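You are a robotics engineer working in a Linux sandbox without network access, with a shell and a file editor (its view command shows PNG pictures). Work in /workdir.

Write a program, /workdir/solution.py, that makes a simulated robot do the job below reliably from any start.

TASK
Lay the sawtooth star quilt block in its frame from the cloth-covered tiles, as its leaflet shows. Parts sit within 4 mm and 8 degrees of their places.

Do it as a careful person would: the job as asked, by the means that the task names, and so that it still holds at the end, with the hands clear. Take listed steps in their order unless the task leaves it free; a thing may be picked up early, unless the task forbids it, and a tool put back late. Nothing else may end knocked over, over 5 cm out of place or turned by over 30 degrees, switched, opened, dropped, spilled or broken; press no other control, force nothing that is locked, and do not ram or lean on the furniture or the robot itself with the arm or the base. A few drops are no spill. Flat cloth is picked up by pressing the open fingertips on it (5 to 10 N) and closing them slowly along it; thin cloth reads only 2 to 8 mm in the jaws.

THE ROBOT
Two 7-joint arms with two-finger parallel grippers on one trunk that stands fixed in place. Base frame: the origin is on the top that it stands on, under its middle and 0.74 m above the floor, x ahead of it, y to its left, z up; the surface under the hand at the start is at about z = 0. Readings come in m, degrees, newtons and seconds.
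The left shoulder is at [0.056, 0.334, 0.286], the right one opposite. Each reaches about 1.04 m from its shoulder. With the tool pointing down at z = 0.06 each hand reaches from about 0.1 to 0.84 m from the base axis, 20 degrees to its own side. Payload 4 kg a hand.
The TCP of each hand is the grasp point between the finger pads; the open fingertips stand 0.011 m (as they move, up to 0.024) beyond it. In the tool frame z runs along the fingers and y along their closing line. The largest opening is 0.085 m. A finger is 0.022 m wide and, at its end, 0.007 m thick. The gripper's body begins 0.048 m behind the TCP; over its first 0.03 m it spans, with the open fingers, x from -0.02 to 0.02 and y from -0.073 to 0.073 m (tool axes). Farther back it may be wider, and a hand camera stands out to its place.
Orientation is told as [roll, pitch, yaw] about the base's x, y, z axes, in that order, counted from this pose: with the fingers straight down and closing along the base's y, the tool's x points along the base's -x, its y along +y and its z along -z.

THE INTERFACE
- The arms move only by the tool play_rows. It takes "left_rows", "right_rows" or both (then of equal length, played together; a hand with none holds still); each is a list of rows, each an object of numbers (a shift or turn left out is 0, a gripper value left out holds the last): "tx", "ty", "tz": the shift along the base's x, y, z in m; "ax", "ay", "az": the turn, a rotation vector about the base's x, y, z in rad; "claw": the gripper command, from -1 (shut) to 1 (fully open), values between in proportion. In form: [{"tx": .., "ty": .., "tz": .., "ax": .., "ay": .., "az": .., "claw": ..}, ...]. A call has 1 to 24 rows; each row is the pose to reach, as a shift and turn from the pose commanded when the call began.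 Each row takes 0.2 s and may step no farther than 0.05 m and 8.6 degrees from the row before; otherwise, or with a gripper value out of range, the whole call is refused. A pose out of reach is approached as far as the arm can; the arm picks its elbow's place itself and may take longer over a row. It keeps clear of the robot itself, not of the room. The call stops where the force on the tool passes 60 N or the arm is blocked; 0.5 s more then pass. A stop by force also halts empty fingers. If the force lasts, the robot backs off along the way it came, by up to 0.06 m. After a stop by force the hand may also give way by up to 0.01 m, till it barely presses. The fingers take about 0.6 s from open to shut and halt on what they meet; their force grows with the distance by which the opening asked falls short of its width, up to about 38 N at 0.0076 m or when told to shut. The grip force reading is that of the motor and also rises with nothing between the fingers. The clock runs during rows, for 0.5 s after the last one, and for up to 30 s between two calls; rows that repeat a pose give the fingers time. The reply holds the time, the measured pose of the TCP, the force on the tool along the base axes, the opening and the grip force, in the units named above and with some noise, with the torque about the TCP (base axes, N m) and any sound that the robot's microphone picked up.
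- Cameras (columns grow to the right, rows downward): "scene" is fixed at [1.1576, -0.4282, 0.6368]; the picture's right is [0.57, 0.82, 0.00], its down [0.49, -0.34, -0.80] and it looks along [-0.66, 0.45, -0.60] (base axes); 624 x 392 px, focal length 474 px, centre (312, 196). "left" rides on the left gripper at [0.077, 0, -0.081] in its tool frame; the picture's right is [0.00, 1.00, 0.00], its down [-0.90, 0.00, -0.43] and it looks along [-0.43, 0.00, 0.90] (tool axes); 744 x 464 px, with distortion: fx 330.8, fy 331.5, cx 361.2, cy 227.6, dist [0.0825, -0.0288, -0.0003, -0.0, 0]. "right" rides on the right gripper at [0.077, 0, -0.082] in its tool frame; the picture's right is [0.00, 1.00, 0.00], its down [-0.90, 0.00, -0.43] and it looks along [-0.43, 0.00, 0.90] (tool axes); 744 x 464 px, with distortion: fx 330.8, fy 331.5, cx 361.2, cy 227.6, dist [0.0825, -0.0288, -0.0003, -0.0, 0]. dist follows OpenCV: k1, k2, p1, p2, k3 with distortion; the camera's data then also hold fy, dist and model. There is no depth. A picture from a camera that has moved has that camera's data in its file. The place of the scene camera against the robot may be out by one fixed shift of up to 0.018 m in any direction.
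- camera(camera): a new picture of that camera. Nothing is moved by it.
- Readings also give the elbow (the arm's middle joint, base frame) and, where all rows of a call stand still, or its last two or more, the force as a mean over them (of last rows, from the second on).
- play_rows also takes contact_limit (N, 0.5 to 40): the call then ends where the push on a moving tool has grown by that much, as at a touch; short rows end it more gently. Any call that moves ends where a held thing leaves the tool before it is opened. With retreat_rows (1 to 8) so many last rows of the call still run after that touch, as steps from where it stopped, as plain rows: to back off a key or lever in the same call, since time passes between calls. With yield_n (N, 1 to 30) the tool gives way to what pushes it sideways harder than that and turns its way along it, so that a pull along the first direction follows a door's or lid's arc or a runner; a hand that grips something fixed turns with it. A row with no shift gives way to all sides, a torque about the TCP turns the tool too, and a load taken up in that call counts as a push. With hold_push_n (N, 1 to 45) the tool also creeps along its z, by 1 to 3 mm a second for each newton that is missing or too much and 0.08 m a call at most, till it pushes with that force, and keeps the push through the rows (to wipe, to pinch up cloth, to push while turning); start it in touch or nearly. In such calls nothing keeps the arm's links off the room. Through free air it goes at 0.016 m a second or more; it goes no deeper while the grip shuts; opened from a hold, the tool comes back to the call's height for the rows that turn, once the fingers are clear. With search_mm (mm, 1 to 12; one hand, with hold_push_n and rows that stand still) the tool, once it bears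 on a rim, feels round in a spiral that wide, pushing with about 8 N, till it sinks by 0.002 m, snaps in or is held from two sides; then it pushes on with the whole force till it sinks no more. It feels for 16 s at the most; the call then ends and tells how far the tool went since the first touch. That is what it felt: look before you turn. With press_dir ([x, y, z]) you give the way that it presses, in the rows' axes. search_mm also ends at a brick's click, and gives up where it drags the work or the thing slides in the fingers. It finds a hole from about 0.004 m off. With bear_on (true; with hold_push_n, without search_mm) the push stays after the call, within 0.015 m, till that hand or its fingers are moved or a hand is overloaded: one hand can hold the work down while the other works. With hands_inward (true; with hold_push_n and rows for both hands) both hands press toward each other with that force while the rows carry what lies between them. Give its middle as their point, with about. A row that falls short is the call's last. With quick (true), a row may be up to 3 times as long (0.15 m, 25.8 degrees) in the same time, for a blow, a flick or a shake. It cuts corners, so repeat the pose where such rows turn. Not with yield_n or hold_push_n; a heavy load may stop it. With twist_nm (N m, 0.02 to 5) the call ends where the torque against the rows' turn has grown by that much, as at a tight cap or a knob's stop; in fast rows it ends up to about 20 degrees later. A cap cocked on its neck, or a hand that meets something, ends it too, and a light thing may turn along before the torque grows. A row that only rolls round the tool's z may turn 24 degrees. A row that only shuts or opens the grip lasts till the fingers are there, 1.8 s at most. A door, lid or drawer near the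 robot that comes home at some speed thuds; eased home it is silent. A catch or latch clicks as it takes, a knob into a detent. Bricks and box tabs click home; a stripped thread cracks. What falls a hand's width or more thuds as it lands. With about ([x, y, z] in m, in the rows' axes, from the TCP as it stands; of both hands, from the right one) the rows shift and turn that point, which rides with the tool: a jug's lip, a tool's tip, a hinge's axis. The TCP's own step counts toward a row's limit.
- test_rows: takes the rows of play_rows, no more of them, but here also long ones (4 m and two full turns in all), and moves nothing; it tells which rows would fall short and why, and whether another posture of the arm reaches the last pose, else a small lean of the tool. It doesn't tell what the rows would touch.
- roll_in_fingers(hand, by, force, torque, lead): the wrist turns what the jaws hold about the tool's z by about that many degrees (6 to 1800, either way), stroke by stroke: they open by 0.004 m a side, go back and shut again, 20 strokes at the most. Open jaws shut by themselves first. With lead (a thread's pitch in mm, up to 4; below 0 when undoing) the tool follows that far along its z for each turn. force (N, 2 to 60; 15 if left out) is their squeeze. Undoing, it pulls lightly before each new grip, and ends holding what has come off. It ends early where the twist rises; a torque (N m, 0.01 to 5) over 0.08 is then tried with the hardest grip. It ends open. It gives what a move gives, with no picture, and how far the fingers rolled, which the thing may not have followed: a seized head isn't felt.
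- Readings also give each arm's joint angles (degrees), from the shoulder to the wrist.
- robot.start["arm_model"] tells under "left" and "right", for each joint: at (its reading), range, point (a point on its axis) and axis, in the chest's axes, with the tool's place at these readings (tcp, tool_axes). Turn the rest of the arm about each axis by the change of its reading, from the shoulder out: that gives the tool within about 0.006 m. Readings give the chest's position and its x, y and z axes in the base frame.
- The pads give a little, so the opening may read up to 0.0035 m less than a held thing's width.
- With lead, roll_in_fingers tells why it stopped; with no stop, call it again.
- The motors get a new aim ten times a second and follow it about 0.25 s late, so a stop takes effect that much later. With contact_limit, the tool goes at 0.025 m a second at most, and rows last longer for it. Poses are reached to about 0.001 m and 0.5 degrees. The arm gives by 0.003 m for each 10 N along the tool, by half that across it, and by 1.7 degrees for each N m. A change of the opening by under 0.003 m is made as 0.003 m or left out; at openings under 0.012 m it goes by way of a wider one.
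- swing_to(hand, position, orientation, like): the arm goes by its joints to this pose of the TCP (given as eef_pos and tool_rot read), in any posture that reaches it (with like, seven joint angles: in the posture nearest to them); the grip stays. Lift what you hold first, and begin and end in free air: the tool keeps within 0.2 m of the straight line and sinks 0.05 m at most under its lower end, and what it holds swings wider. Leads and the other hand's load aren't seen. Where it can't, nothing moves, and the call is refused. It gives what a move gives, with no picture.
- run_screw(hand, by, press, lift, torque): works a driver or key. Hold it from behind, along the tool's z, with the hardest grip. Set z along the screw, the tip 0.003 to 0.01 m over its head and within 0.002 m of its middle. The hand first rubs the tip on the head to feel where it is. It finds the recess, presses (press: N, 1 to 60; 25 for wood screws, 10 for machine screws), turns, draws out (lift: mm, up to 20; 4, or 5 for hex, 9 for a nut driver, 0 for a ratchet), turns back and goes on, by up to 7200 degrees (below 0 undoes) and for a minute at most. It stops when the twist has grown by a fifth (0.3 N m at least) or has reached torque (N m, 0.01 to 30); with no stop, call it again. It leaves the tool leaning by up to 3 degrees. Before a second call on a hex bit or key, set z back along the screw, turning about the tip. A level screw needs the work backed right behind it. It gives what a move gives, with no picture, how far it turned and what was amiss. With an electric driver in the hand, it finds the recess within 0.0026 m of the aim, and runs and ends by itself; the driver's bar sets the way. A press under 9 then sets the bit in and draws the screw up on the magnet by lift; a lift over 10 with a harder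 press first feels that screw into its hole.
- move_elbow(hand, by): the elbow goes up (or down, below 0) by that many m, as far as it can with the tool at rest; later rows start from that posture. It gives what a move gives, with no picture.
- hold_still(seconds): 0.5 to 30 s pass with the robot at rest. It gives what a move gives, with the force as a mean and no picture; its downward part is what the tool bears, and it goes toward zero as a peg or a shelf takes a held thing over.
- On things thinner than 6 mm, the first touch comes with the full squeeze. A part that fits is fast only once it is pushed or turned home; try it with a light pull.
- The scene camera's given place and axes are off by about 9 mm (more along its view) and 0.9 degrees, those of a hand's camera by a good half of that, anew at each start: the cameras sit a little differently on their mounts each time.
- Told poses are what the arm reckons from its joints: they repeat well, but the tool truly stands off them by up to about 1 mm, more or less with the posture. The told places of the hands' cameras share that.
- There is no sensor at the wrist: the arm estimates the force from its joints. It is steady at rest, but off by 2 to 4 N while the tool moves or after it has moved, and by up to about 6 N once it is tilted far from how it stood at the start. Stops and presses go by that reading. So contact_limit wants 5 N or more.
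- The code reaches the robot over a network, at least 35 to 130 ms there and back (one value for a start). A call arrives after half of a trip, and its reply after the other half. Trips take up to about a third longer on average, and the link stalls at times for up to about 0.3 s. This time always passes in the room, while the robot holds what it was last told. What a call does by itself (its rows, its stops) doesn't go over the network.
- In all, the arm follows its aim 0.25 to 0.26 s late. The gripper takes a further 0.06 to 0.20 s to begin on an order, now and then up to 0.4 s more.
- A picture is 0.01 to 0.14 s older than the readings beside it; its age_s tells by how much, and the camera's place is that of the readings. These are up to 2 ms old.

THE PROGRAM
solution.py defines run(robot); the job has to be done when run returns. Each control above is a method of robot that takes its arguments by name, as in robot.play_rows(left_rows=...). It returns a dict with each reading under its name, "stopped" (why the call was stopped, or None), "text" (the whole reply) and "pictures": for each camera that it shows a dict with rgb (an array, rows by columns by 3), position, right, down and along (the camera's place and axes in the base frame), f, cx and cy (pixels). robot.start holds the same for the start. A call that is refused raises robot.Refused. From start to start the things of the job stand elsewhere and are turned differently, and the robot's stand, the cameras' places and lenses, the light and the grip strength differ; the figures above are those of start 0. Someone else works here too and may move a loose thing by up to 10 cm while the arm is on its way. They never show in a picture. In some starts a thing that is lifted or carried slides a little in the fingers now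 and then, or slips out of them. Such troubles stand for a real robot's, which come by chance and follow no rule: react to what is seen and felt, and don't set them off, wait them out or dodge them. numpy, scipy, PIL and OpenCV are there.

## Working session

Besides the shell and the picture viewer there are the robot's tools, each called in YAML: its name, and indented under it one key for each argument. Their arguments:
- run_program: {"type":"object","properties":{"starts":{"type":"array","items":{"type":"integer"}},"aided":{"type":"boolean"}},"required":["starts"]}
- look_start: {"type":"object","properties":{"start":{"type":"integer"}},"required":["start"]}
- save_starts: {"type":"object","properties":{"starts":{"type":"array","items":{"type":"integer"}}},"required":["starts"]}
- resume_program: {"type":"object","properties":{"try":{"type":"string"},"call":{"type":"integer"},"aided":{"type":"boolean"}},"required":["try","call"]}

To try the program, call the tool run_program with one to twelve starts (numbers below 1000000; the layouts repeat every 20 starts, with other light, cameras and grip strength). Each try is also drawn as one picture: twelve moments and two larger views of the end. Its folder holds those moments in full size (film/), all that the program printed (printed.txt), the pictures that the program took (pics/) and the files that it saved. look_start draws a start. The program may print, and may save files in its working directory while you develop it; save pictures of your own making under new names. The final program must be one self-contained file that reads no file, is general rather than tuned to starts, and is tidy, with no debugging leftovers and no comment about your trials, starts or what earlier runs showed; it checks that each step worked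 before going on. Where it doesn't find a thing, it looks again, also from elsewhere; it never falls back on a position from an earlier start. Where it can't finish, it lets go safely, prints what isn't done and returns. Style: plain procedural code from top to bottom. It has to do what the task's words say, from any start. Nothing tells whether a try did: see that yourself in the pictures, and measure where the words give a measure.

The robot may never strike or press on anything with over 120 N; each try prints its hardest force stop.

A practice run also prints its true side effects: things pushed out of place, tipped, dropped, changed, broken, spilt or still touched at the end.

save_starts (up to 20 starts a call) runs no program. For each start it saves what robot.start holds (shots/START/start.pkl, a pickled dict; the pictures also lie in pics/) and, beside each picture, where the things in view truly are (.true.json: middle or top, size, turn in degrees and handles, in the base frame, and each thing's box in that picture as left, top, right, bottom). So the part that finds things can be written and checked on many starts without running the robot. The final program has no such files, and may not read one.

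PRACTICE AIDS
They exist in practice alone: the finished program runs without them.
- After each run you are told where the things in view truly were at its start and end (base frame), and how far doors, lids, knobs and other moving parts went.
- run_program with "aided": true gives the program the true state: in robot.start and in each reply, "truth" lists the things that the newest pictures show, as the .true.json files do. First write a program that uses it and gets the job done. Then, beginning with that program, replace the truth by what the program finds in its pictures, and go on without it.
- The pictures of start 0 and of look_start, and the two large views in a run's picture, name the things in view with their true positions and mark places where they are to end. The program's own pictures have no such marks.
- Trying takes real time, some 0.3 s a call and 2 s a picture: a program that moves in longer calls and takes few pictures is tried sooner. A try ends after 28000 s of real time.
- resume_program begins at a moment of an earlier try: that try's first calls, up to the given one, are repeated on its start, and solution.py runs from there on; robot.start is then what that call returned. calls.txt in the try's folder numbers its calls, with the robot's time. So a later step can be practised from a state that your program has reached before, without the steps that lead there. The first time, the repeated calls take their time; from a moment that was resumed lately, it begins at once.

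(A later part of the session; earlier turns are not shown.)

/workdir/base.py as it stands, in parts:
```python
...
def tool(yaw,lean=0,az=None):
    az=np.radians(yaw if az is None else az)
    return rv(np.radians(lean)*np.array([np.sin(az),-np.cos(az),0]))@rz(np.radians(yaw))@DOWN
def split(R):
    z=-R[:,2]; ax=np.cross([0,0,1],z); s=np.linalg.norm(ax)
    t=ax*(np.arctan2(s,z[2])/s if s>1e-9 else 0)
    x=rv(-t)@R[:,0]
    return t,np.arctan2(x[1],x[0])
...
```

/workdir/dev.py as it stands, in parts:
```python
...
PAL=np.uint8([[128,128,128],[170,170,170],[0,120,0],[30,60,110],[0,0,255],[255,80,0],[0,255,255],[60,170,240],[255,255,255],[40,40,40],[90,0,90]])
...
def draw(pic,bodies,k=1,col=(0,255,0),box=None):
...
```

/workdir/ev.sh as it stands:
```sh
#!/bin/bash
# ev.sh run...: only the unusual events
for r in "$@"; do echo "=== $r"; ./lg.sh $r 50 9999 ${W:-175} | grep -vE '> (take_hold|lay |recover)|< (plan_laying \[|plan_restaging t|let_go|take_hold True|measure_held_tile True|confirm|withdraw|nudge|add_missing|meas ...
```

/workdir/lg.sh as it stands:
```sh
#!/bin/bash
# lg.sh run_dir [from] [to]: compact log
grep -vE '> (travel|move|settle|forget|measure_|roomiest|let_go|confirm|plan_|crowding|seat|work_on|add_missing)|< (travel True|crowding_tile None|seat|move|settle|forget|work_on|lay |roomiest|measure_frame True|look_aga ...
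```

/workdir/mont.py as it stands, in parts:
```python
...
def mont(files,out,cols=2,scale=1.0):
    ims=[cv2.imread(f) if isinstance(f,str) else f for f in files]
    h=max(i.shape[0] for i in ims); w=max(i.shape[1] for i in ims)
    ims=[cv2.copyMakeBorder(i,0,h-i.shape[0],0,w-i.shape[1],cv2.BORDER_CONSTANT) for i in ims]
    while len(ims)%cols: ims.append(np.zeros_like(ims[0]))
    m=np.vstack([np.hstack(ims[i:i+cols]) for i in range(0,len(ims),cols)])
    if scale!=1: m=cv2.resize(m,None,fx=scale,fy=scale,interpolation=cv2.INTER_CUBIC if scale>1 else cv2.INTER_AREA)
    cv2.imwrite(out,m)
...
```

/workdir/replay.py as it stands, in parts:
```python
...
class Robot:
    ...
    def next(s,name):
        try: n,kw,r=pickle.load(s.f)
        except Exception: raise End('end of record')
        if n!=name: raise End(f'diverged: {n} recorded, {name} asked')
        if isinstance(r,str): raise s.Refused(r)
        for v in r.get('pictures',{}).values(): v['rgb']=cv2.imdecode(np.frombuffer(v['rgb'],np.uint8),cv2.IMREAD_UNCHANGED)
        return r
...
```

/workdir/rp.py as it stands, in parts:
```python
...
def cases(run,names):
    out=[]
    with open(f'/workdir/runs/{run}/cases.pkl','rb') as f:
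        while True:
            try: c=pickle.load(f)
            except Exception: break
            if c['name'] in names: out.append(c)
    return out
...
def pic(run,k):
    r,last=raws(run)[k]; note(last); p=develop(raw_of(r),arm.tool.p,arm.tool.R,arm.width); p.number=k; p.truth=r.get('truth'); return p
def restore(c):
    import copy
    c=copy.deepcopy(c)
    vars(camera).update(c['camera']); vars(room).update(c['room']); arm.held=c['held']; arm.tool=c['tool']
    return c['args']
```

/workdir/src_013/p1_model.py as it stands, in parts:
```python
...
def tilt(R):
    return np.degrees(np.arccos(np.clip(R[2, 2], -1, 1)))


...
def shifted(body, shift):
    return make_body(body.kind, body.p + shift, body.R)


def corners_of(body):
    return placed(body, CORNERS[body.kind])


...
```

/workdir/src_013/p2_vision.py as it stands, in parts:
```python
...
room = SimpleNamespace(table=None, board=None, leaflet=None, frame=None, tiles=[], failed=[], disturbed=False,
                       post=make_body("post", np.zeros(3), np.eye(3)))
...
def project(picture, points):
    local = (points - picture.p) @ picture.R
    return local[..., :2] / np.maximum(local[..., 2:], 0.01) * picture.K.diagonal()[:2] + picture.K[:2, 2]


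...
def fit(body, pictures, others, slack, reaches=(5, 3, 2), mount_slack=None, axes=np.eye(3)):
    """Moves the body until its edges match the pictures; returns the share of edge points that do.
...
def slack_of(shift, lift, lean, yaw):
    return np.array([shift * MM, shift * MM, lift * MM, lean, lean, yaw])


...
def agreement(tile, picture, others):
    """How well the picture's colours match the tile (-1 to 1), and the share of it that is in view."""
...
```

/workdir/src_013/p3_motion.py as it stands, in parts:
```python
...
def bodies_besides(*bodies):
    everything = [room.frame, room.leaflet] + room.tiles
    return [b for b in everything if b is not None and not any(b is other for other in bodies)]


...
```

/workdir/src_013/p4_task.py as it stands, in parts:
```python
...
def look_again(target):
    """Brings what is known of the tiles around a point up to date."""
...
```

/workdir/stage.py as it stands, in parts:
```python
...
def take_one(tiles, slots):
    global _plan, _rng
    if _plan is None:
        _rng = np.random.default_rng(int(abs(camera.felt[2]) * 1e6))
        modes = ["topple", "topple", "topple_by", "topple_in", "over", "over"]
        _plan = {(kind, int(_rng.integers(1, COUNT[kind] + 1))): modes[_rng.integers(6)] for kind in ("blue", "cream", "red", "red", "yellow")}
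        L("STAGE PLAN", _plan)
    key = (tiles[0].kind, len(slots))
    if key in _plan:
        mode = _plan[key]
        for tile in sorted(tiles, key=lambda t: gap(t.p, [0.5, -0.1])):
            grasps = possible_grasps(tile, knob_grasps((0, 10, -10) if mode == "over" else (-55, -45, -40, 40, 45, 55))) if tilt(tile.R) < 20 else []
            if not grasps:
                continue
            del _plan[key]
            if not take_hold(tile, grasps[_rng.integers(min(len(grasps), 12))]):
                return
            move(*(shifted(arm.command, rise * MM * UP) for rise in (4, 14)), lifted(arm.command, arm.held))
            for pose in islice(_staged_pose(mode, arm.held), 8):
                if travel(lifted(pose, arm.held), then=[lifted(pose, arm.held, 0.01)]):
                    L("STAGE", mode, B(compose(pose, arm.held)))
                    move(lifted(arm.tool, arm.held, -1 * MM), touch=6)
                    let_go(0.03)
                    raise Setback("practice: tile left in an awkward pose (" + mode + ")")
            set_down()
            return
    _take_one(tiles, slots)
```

View /workdir/v/a.png

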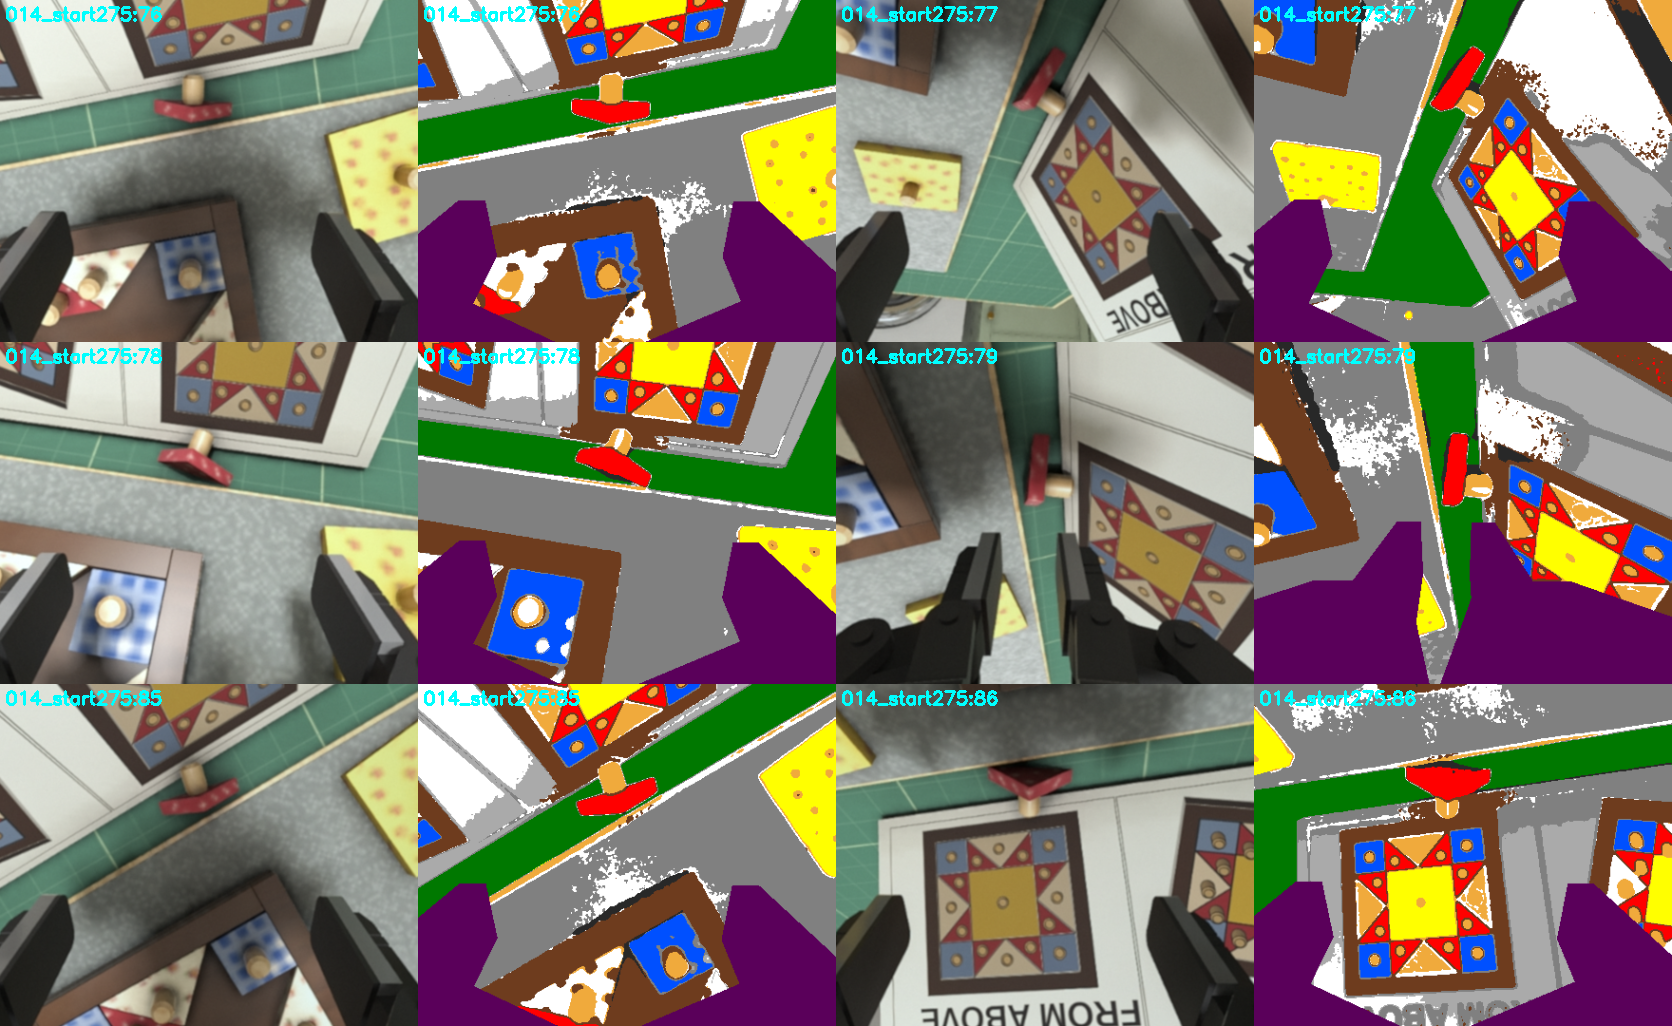

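```bash
cd /workdir && cat > t51.py <<'E'
# t51.py run picmin picmax: tile poses at take_hold drawn in the last pictures
import sys
exec(open('rp.py').read())
run=sys.argv[1]; a,b=map(int,sys.argv[2:4]); ims=[]
for c in cases(run,['take_hold']):
    if not a<=c['pic']<=b: continue
    tile,grasp=restore(c)
    print(c['pic'],tile.kind,tile.p,round(tilt(tile.R),1),round(tile.quality,2),'views',tile.views,grasp.part,'corners z',(corners_of(tile)[:6,2]*1e3).round(1),'leaflet',room.leaflet.p,'board',room.board.p)
    for k in list(tile.views)[:3]+[c['pic']+1]:
        p=pic(run,k); im=draw(p,[tile],4,box=(tile.p,400)); cv2.putText(im,str(k),(5,20),0,0.6,(255,255,0),2); ims.append(im)
mont(ims[:16],'v/a.png',4)
E
timeout 200 python t51.py 014_start275 76 135; sed -n '/pic 78/,/pic 80/p' runs/014_start275/log.txt | cut -c1-200 | grep -v "test_rows\|travel"
```

```text
78 red [0.6297 0.1814 0.0122] 76.6 0.46 views [78, 77, 76] plate corners z [ 2.5 38.   0.   4.4 39.9  1.9] leaflet [0.5295 0.2039 0.    ] board [0.5565 0.0357 0.    ]
86 red [0.6295 0.1866 0.011 ] 74.5 0.5 views [86, 84, 85] plate corners z [ 0.   2.5 35.2  2.1  4.7 37.3] leaflet [0.5295 0.2039 0.    ] board [0.5565 0.0357 0.    ]
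94 red [0.2308 0.1865 0.0036] 18.3 0.9 views [11, 6] knob corners z [ 0.   0.8 11.5  7.6  8.4 19. ] leaflet [0.5295 0.2039 0.    ] board [0.5565 0.0357 0.    ]
97 red [ 0.295  -0.0479  0.008 ] 0.0 0.8 views [8, 10, 11, 6] knob corners z [ 8.  8.  8. 16. 16. 16.] leaflet [0.5295 0.2039 0.    ] board [0.5565 0.0357 0.    ]
100 red [0.1379 0.0119 0.008 ] 0.0 0.74 views [10, 9, 8, 7] knob corners z [ 8.  8.  8. 16. 16. 16.] leaflet [0.5295 0.2039 0.    ] board [0.5565 0.0357 0.    ]
103 red [ 0.1346 -0.1083  0.008 ] 0.0 0.83 views [9, 8, 10, 11] knob corners z [ 8.  8.  8. 16. 16. 16.] leaflet [0.5295 0.2039 0.    ] board [0.5565 0.0357 0.    ]
111 red [ 0.6345 -0.0946  0.0212] 106.9 0.75 views [111, 109, 110] plate corners z [10.7 11.5 45.7  8.3  9.2 43.4] leaflet [0.5295 0.2039 0.    ] board [0.5565 0.0357 0.    ]
114 red [ 0.4885 -0.1854  0.    ] 0.0 0.9 views [114] knob corners z [0. 0. 0. 8. 8. 8.] leaflet [0.5295 0.2039 0.    ] board [0.5565 0.0357 0.    ]
131 red [0.6289 0.187  0.0116] 71.2 0.47 views [129, 131, 130] plate corners z [ 0.   5.4 34.2  2.6  8.  36.8] leaflet [0.5295 0.2039 0.    ] board [0.5565 0.0357 0.    ]
[  523.5 n 340 pic 78]       > forget red(629.1,180.6,24.1 yaw-76.1 tilt74.5 q0.66)
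[  523.5 n 340 pic 78]       < forget None  cpu0.0
[  523.5 n 340 pic 78]       > add_missing_tiles [<ns>,<ns>,<ns>]
[  523.5 n 340 pic 78]       < add_missing_tiles None 17 tiles: yellow(751.3,126.9,8.0 yaw7.2 tilt0.0 q0.80) red(295.0,-47.9,8.0 yaw-55.6 tilt0.0 q0.80) red(134.6,-108.3,8.0 yaw-75.8 tilt0.0 q0.83) re
[  523.5 n 340 pic 78]     < inspect None  cpu7.5
[  523.5 n 340 pic 78]   < take_one None  cpu7.5
[  523.5 n 340 pic 78] < work_on None  cpu7.5
[  523.5 n 340 pic 78] > work_on [red(-26.9,-49.1,7.0 yaw-90.0 tilt0.0),red(26.9,49.1,7.0 yaw90.0 tilt0.0),red(-49.1,26.9,7.0 yaw180.0 tilt0.0),red(26.9,-49.1,7.0 yaw180.0 tilt0.0)..5]
[  523.5 n 340 pic 78]   > crowding_tile [red(-26.9,-49.1,7.0 yaw-90.0 tilt0.0),red(26.9,49.1,7.0 yaw90.0 tilt0.0),red(-49.1,26.9,7.0 yaw180.0 tilt0.0),red(26.9,-49.1,7.0 yaw180.0 tilt0.0)..5]
[  523.5 n 340 pic 78]   < crowding_tile None  cpu0.0
[  523.5 n 340 pic 78]   > take_one [red(295.0,-47.9,8.0 yaw-55.6 tilt0.0 q0.80),red(134.6,-108.3,8.0 yaw-75.8 tilt0.0 q0.83),red(137.9,11.9,8.0 yaw-113.4 tilt0.0 q0.74),red(230.8,186.5,3.6 yaw116.3 t
[  523.5 n 340 pic 78]     > plan_laying red(629.7,181.4,12.2 yaw-90.5 tilt76.6 q0.46) [red(-26.9,-49.1,7.0 yaw-90.0 tilt0.0),red(26.9,49.1,7.0 yaw90.0 tilt0.0),red(-49.1,26.9,7.0 yaw180.0 tilt0.0),re
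[  523.5 n 340 pic 78]     < plan_laying None  cpu0.0
[  523.5 n 340 pic 78]     > plan_restaging red(629.7,181.4,12.2 yaw-90.5 tilt76.6 q0.46)
[  523.5 n 340 pic 78]     < plan_restaging tool(34.9,-12.7,4.0 yaw-110 lean90)  cpu1.3
[  523.5 n 340 pic 78]     > take_hold red(629.7,181.4,12.2 yaw-90.5 tilt76.6 q0.46) tool(34.9,-12.7,4.0 yaw-110 lean90)
[  536.3 n 343 pic 79]       > move tool(605.7,175.7,75.3 yaw167 lean22) tool(615.4,181.6,47.5 yaw167 lean22)
[  539.6 n 344 pic 79]       < move None tool(615.6,181.3,47.4 yaw167 lean22) F[0.3, -0.5, 2.7] cpu0.0
[  541.3 n 345 pic 79]       > forget red(626.5,185.1,12.0 yaw-97.2 tilt74.6 q0.83)
[  541.3 n 345 pic 79]       < forget None  cpu0.0
[  541.3 n 345 pic 79]     ! take_hold Setback: the fingers did not shut on the tile as they should
[  541.3 n 345 pic 79]   ! take_one Setback: the fingers did not shut on the tile as they should
[  541.3 n 345 pic 79] ! work_on Setback: the fingers did not shut on the tile as they should
[  541.3 n 345 pic 79] > recover
[  542.9 n 346 pic 79]   > move tool(599.8,171.4,93.8 yaw167 lean22)
[  544.1 n 347 pic 79]   < move None tool(599.8,171.4,94.1 yaw167 lean22) F[0.1, -0.3, 0.2] cpu0.0
[  546.1 n 349 pic 79]   > look_again [0.6236, 0.1863, 0.0242]
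```

View /workdir/v/a.png

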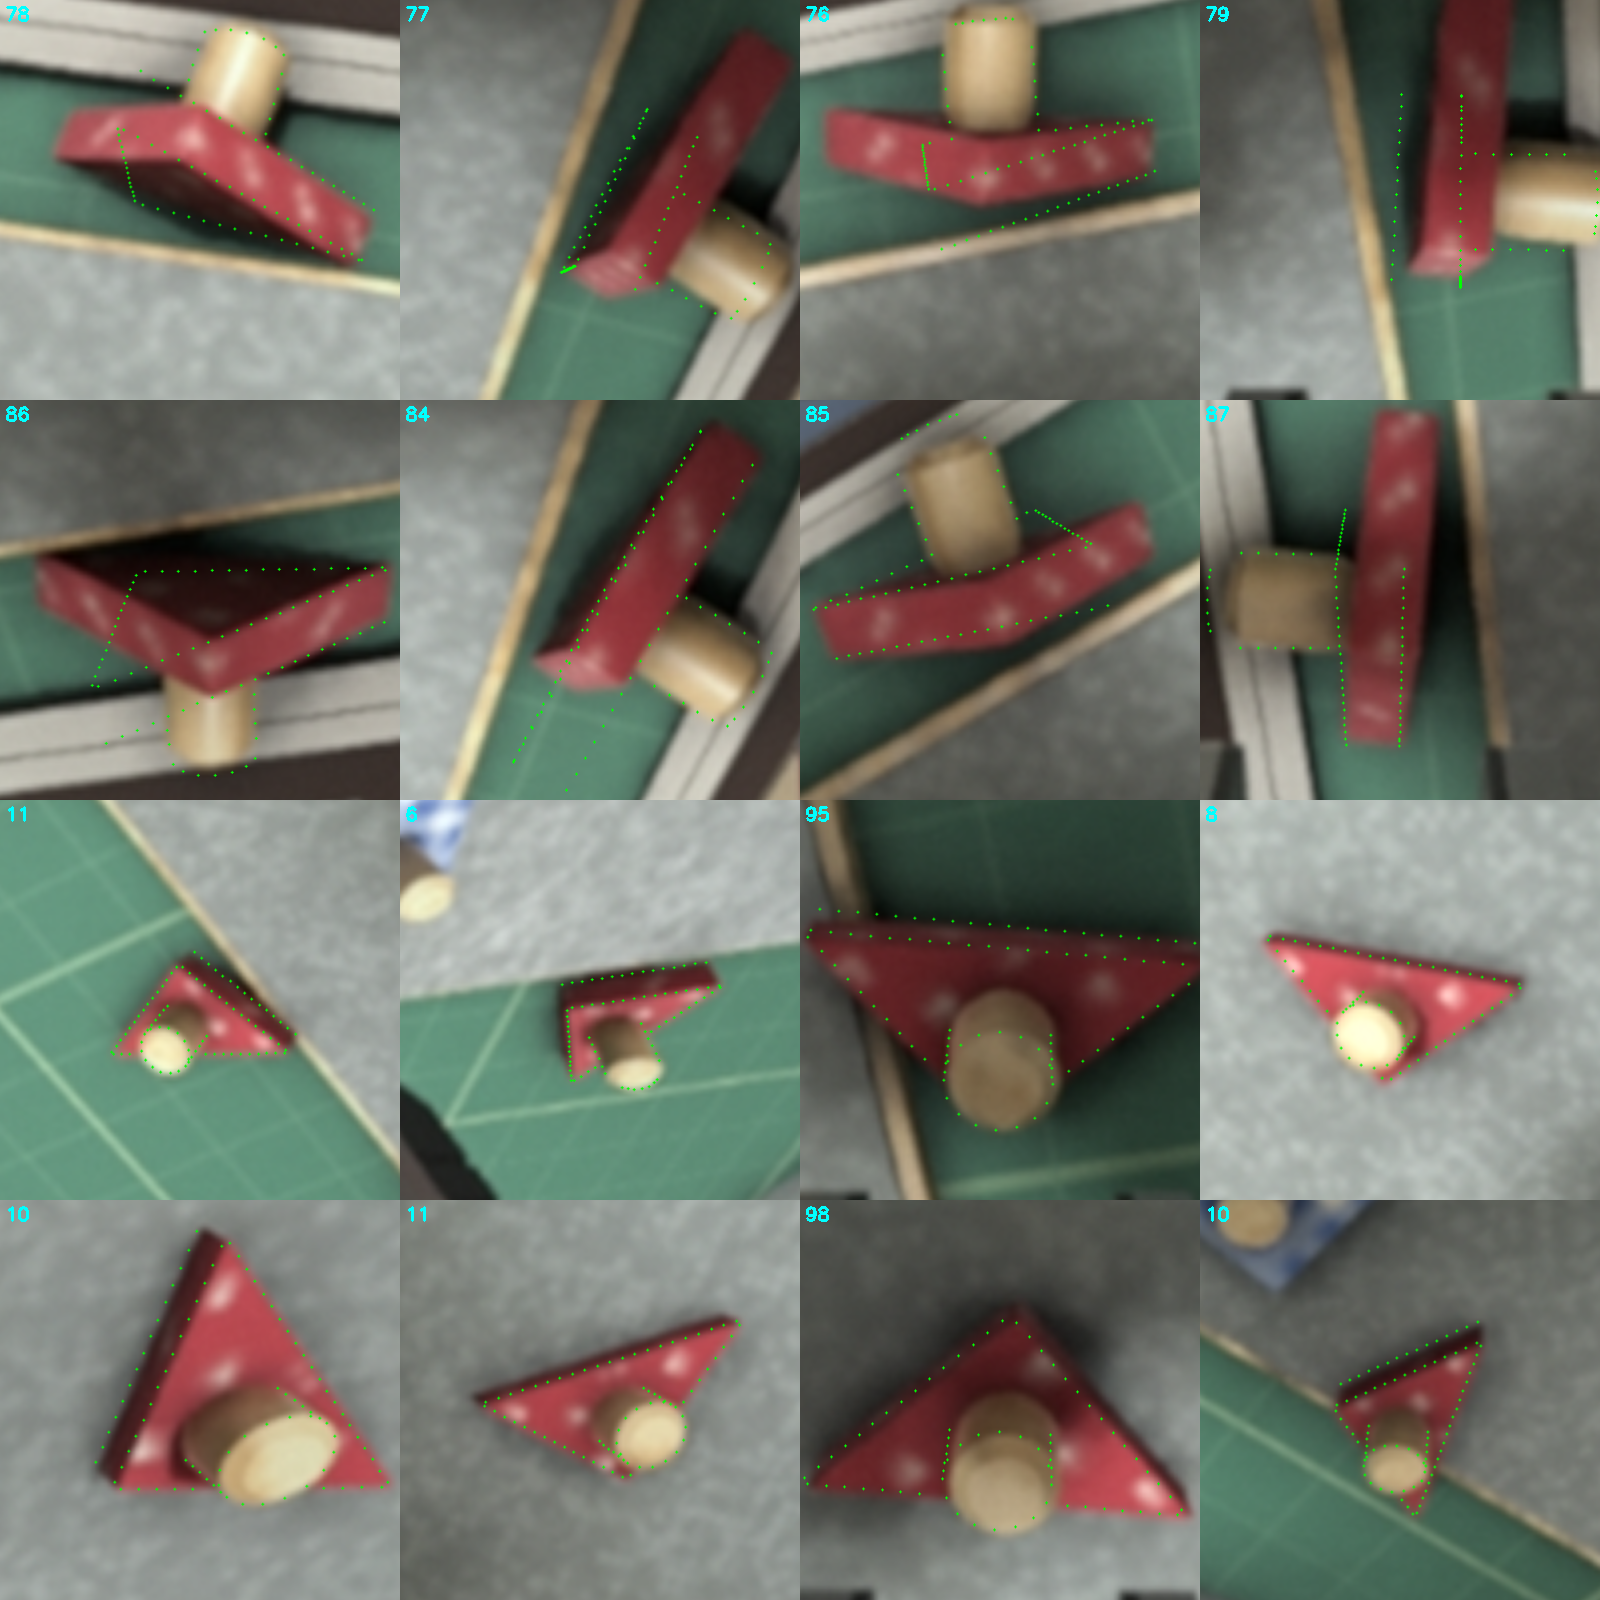

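```bash
cd /workdir && cat > ev2.sh <<'E'
#!/bin/bash
# ev2.sh run...: staged events and what followed, short
for r in "$@"; do echo "=== $r"; ./ev.sh $r | grep -v "test_rows\|take_one\|plan_laying None\|PLAN\|===\|travel False\|> set_down" | sed -e 's/^\[ *\([0-9]*\)\.[0-9] n *[0-9]* pic *\([0-9]*\)\]/\1 p\2/' -e 's/> look_again.*/look/' -e 's/stop: stopped in row.*left the tool.*/SLIP/' -e 's/\.[0-9]\([,  )]\)/\1/g' | cut -c1-90 | awk '{printf "%s%s", (/STAGE|SLIP/?"\n":" | "), $0} END{print ""}'; done
E
chmod +x ev2.sh; ./ev2.sh 014_start{264,265,266,268,269,271,273,274,276,277,279}
```

```text
=== 014_start264

134 p25 STAGE topple blue(341,163,38 yaw159 tilt102) | 145 p25 look | 158 p29 > inspect blue(351,172,27 yaw117 tilt91 q0.75) | 196 p35 look
236 p41 STAGE over cream(542,29,54 yaw-65 tilt13) | 243 p41 look
351 p58 SLIP | 360 p58 look | 376 p62 > inspect cream(680,-86,23 yaw22 tilt161 q0.52)
470 p75 STAGE topple red(693,-12,32 yaw-142 tilt88) | 483 p75 look | 495 p79 > inspect red(695,-24,22 yaw-40 tilt109 q0.72) | 528 p85 > inspect red(493,-181,20 yaw-126 tilt90 q0.84)
658 p104 STAGE over red(585,65,56 yaw-47 tilt28) | 665 p104 look | 671 p106 > inspect red(575,70,25 yaw17 tilt90 q0.85) | 715 p112 look
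787 p123 STAGE topple yellow(685,-165,65 yaw69 tilt93) | 796 p123 look
=== 014_start265

88 p19 STAGE over blue(517,88,51 yaw172 tilt4) | 95 p19 look | 99 p21 > inspect blue(512,87,29 yaw-2 tilt48 q0.73)
379 p60 STAGE topple red(391,-50,24 yaw-76 tilt85) | 389 p60 look | 401 p64 > inspect red(393,-46,21 yaw-69 tilt107 q0.79) | 436 p70 > inspect red(490,-179,15 yaw-122 tilt91 q0.68)
587 p92 STAGE topple_by red(442,-53,36 yaw-179 tilt86) | 596 p92 look | 610 p96 > inspect red(446,-44,19 yaw-134 tilt90 q0.73)
707 p109 STAGE topple_in yellow(602,42,93 yaw38 tilt85) | 715 p109 look
=== 014_start266

90 p19 STAGE over blue(476,-39,52 yaw56 tilt7) | 98 p19 look
213 p36 STAGE topple cream(735,150,50 yaw-73 tilt85) | 224 p36 look
402 p62 STAGE over red(553,1,51 yaw73 tilt5) | 410 p62 look
496 p76 STAGE over red(617,-16,52 yaw-36 tilt6) | 503 p76 look | 662 p103 < crowding_tile [red(564,-15,15 yaw178 tilt0 q0.81),red(26,-49,7 yaw180 tilt0)]  | 662 p103 > nudge red(564,-15,15 yaw178 tilt0 q0.81) red(26,-49,7 yaw180 tilt0)
693 p106 STAGE topple yellow(642,-185,55 yaw160 tilt89) | 705 p106 look | 718 p110 > inspect yellow(637,-187,37 yaw-124 tilt89 q0.77) | 752 p116 > inspect yellow(490,-183,0 yaw-160 tilt0 q0.64)
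=== 014_start268

131 p25 STAGE over blue(589,95,56 yaw-125 tilt13) | 140 p25 look
269 p45 STAGE topple cream(308,36,45 yaw-34 tilt87) | 278 p45 look
414 p63 STAGE over red(596,60,50 yaw107 tilt1) | 420 p63 look | 426 p65 > inspect red(587,67,25 yaw123 tilt69 q0.80) | 475 p73 > inspect red(490,-178,13 yaw95 tilt90 q0.73)
562 p86 STAGE over red(570,122,51 yaw79 tilt5) | 570 p86 look
658 p100 STAGE topple yellow(738,-122,49 yaw-82 tilt89) | 667 p100 look | 672 p102 > inspect yellow(738,-123,41 yaw98 tilt90 q0.68) | 713 p108 > inspect yellow(490,-179,0 yaw-160 tilt0 q0.61)
=== 014_start269
 | 115 p24 < take_hold False blue(192,149,8 yaw-3 tilt0 q0.82) 
151 p28 STAGE over cream(469,90,51 yaw-25 tilt4) | 157 p28 look | 162 p30 > inspect cream(470,90,36 yaw-31 tilt50 q0.80)
319 p51 STAGE over red(621,38,52 yaw-66 tilt10) | 326 p51 look | 431 p70 ! take_hold Setback: the fingers did not shut on the tile as they should | 436 p70 look
515 p82 STAGE topple_in red(550,14,77 yaw-63 tilt94) | 524 p82 look
653 p102 STAGE topple yellow(763,-125,65 yaw-178 tilt92) | 664 p102 look
=== 014_start271

107 p22 STAGE over blue(559,105,53 yaw-0 tilt9) | 114 p22 look
336 p54 STAGE topple red(337,127,39 yaw52 tilt86) | 347 p54 look
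492 p75 STAGE over yellow(538,-13,72 yaw-13 tilt25) | 500 p75 look
=== 014_start273

128 p25 STAGE topple_in blue(538,71,74 yaw78 tilt96) | 138 p25 look | 143 p27 > inspect blue(533,64,34 yaw-43 tilt91 q0.79)
217 p39 STAGE over cream(493,-35,54 yaw-111 tilt7) | 223 p39 look
432 p71 STAGE over red(604,84,54 yaw-97 tilt12) | 438 p71 look | 444 p73 > inspect red(626,76,36 yaw-149 tilt108 q0.89) | 478 p79 look | 491 p83 > inspect red(490,-180,11 yaw-171 tilt90 q0.80)
625 p102 STAGE over red(507,104,55 yaw-90 tilt12) | 632 p102 look
700 p113 STAGE topple_by yellow(424,0,55 yaw-2 tilt88) | 712 p113 look | 717 p115 > inspect yellow(419,-3,55 yaw8 tilt91 q0.55) | 751 p119 look | 756 p121 < take_hold False yellow(419,-11,53 yaw-112 tilt87 q0.36) cpu7.3 | 756 p121 > inspect yellow(421,-11,53 yaw-119 tilt88 q0.45)
=== 014_start274

103 p22 STAGE over blue(447,48,50 yaw-10 tilt1) | 110 p22 look
235 p42 STAGE over cream(583,8,63 yaw100 tilt26) | 242 p42 look
326 p56 STAGE over red(477,87,52 yaw53 tilt5) | 333 p56 look
552 p91 STAGE over yellow(449,88,67 yaw-80 tilt19) | 559 p91 look
=== 014_start276

79 p16 STAGE topple_by blue(686,3,36 yaw160 tilt97) | 91 p16 look | 101 p20 > inspect blue(681,-2,26 yaw-141 tilt89 q0.78) | 139 p26 look
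308 p50 STAGE topple_in cream(514,84,67 yaw95 tilt95) | 317 p50 look
431 p69 STAGE topple red(747,-18,29 yaw178 tilt97) | 445 p69 look | 450 p71 > inspect red(746,-16,19 yaw-161 tilt88 q0.81)
630 p96 STAGE topple_by red(684,90,37 yaw-60 tilt95) | 642 p96 look | 659 p100 > inspect red(678,92,27 yaw-116 tilt89 q0.66)
757 p113 STAGE over yellow(503,-3,66 yaw46 tilt19) | 764 p113 look | 794 p120 < crowding_tile [red(566,34,15 yaw177 tilt0 q0.99),red(26,-49,7 yaw180 tilt0)]  | 794 p120 > nudge red(566,34,15 yaw177 tilt0 q0.99) red(26,-49,7 yaw180 tilt0)
=== 014_start277

138 p25 STAGE topple_in blue(503,28,76 yaw15 tilt96) | 147 p25 look | 157 p29 > inspect blue(511,38,33 yaw-117 tilt89 q0.40) | 185 p33 look | 190 p35 < take_hold False blue(511,39,33 yaw-117 tilt89 q0.30) cpu3.0 | 196 p37 > inspect blue(511,38,33 yaw-118 tilt90 q0.41) | 223 p41 look | 227 p43 < take_hold False blue(512,39,33 yaw-117 tilt89 q0.42) cpu2.9 | 227 p43 > inspect blue(512,39,34 yaw-117 tilt90 q0.45) | 270 p49 look
312 p57 SLIP | 319 p57 look | 403 p70 > inspect cream(489,-179,0 yaw-129 tilt0 q0.67) | 459 p80 look | 465 p82 < take_hold False red(416,-108,6 yaw43 tilt24 q0.00) 
538 p92 STAGE topple red(373,-26,40 yaw155 tilt94) | 548 p92 look
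592 p98 STAGE topple_by red(403,10,35 yaw112 tilt86) | 602 p98 look | 614 p102 > inspect red(393,12,19 yaw67 tilt88 q0.87)
754 p121 STAGE topple_by yellow(430,26,60 yaw-62 tilt91) | 766 p121 look
=== 014_start279

70 p16 STAGE topple_in blue(557,82,73 yaw-134 tilt86) | 80 p16 look | 83 p18 > inspect blue(559,83,33 yaw24 tilt90 q0.91) | 102 p23 > inspect blue(560,83,34 yaw21 tilt89 q0.54) | 123 p27 look | 130 p29 < take_hold False blue(559,82,33 yaw24 tilt90 q0.37) cpu4.9 | 130 p29 > inspect blue(559,82,33 yaw115 tilt89 q0.53) | 153 p34 > inspect blue(559,83,33 yaw25 tilt90 q0.60) | 239 p48 > inspect blue(489,-178,0 yaw-59 tilt0 q0.65)
276 p55 SLIP | 283 p55 look
429 p78 STAGE topple_by red(693,107,30 yaw27 tilt88) | 441 p78 look | 454 p82 > inspect red(691,113,28 yaw-128 tilt91 q0.85)
627 p107 STAGE topple_by red(544,-39,30 yaw2 tilt88) | 638 p107 look | 650 p111 > inspect red(550,-45,21 yaw25 tilt106 q0.87) | 681 p117 look | 686 p119 > inspect red(493,-180,12 yaw39 tilt106 q0.90) | 717 p125 > inspect red(490,-178,12 yaw71 tilt90 q0.63)
818 p138 STAGE topple yellow(752,-20,55 yaw147 tilt93) | 831 p138 look | 835 p140 > inspect yellow(754,-23,45 yaw-44 tilt90 q0.86)
```

```bash
cd /workdir && cat > t52.py <<'E'
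# t52.py run:pic ... : the tile of the take_hold/inspect that follows that picture, with labels and scores
import sys
exec(open('rp.py').read())
ims=[]
for a in sys.argv[1:]:
    run,k0=a.split(':'); c=next(c for c in cases(run,['take_hold']) if c['pic']>=int(k0))
    tile,grasp=restore(c); others=[b for b in bodies_besides() if np.linalg.norm(b.p-tile.p)>1e-6]
    print(a,tile.kind,tile.p,round(tilt(tile.R),1),round(tile.quality,2),tile.views,grasp.part)
    for k in list(tile.views)[:2]+[c['pic']+1]:
        p=pic(run,k); t=shifted(tile,0); share=fit(t,[p],others,slack_of(2,.25,1.5,4),(3,2))
        print('   ',k,'agree',np.round(agreement(tile,p,others),2),'share',round(share,2))
        s=2 if tile.kind!='yellow' else 1
        im=draw(p,[tile],s,box=(tile.p,270)); cv2.putText(im,str(k),(5,20),0,0.6,(255,255,0),2); ims.append(im)
        u=project(p,tile.p)*s; ims.append(cv2.getRectSubPix(cv2.resize(PAL[p.labels],None,fx=s,fy=s,interpolation=0),(270,270),(float(u[0]),float(u[1]))))
mont(ims,'v/a.png',6)
E
timeout 300 python t52.py 014_start277:32 014_start277:40 014_start279:26 014_start273:118
```

```text
014_start277:32 blue [0.5119 0.0384 0.0338] 90.2 0.56 [30, 31, 32] knob
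    30 agree [0.37 1.  ] share 0.87
    31 agree [0.33 1.  ] share 0.74
    33 agree [0.48 1.  ] share 0.7
014_start277:40 blue [0.512  0.0386 0.0341] 90.0 0.6 [38, 39, 40] knob
    38 agree [0.33 1.  ] share 0.93
    39 agree [0.44 1.  ] share 0.8
    41 agree [0.18 0.85] share 0.86
014_start279:26 blue [0.5594 0.0834 0.0338] 91.0 0.5 [26, 25, 24] knob
    26 agree [0.11 1.  ] share 0.72
    25 agree [0.14 1.  ] share 0.84
    27 agree [0.34 1.  ] share 0.76
014_start273:118 yellow [ 0.4186 -0.0105  0.054 ] 87.8 0.59 [118, 117, 116] plate
    118 agree [0.32 1.  ] share 0.64
    117 agree [0.94 1.  ] share 0.92
    119 agree [0.37 1.  ] share 0.65
```

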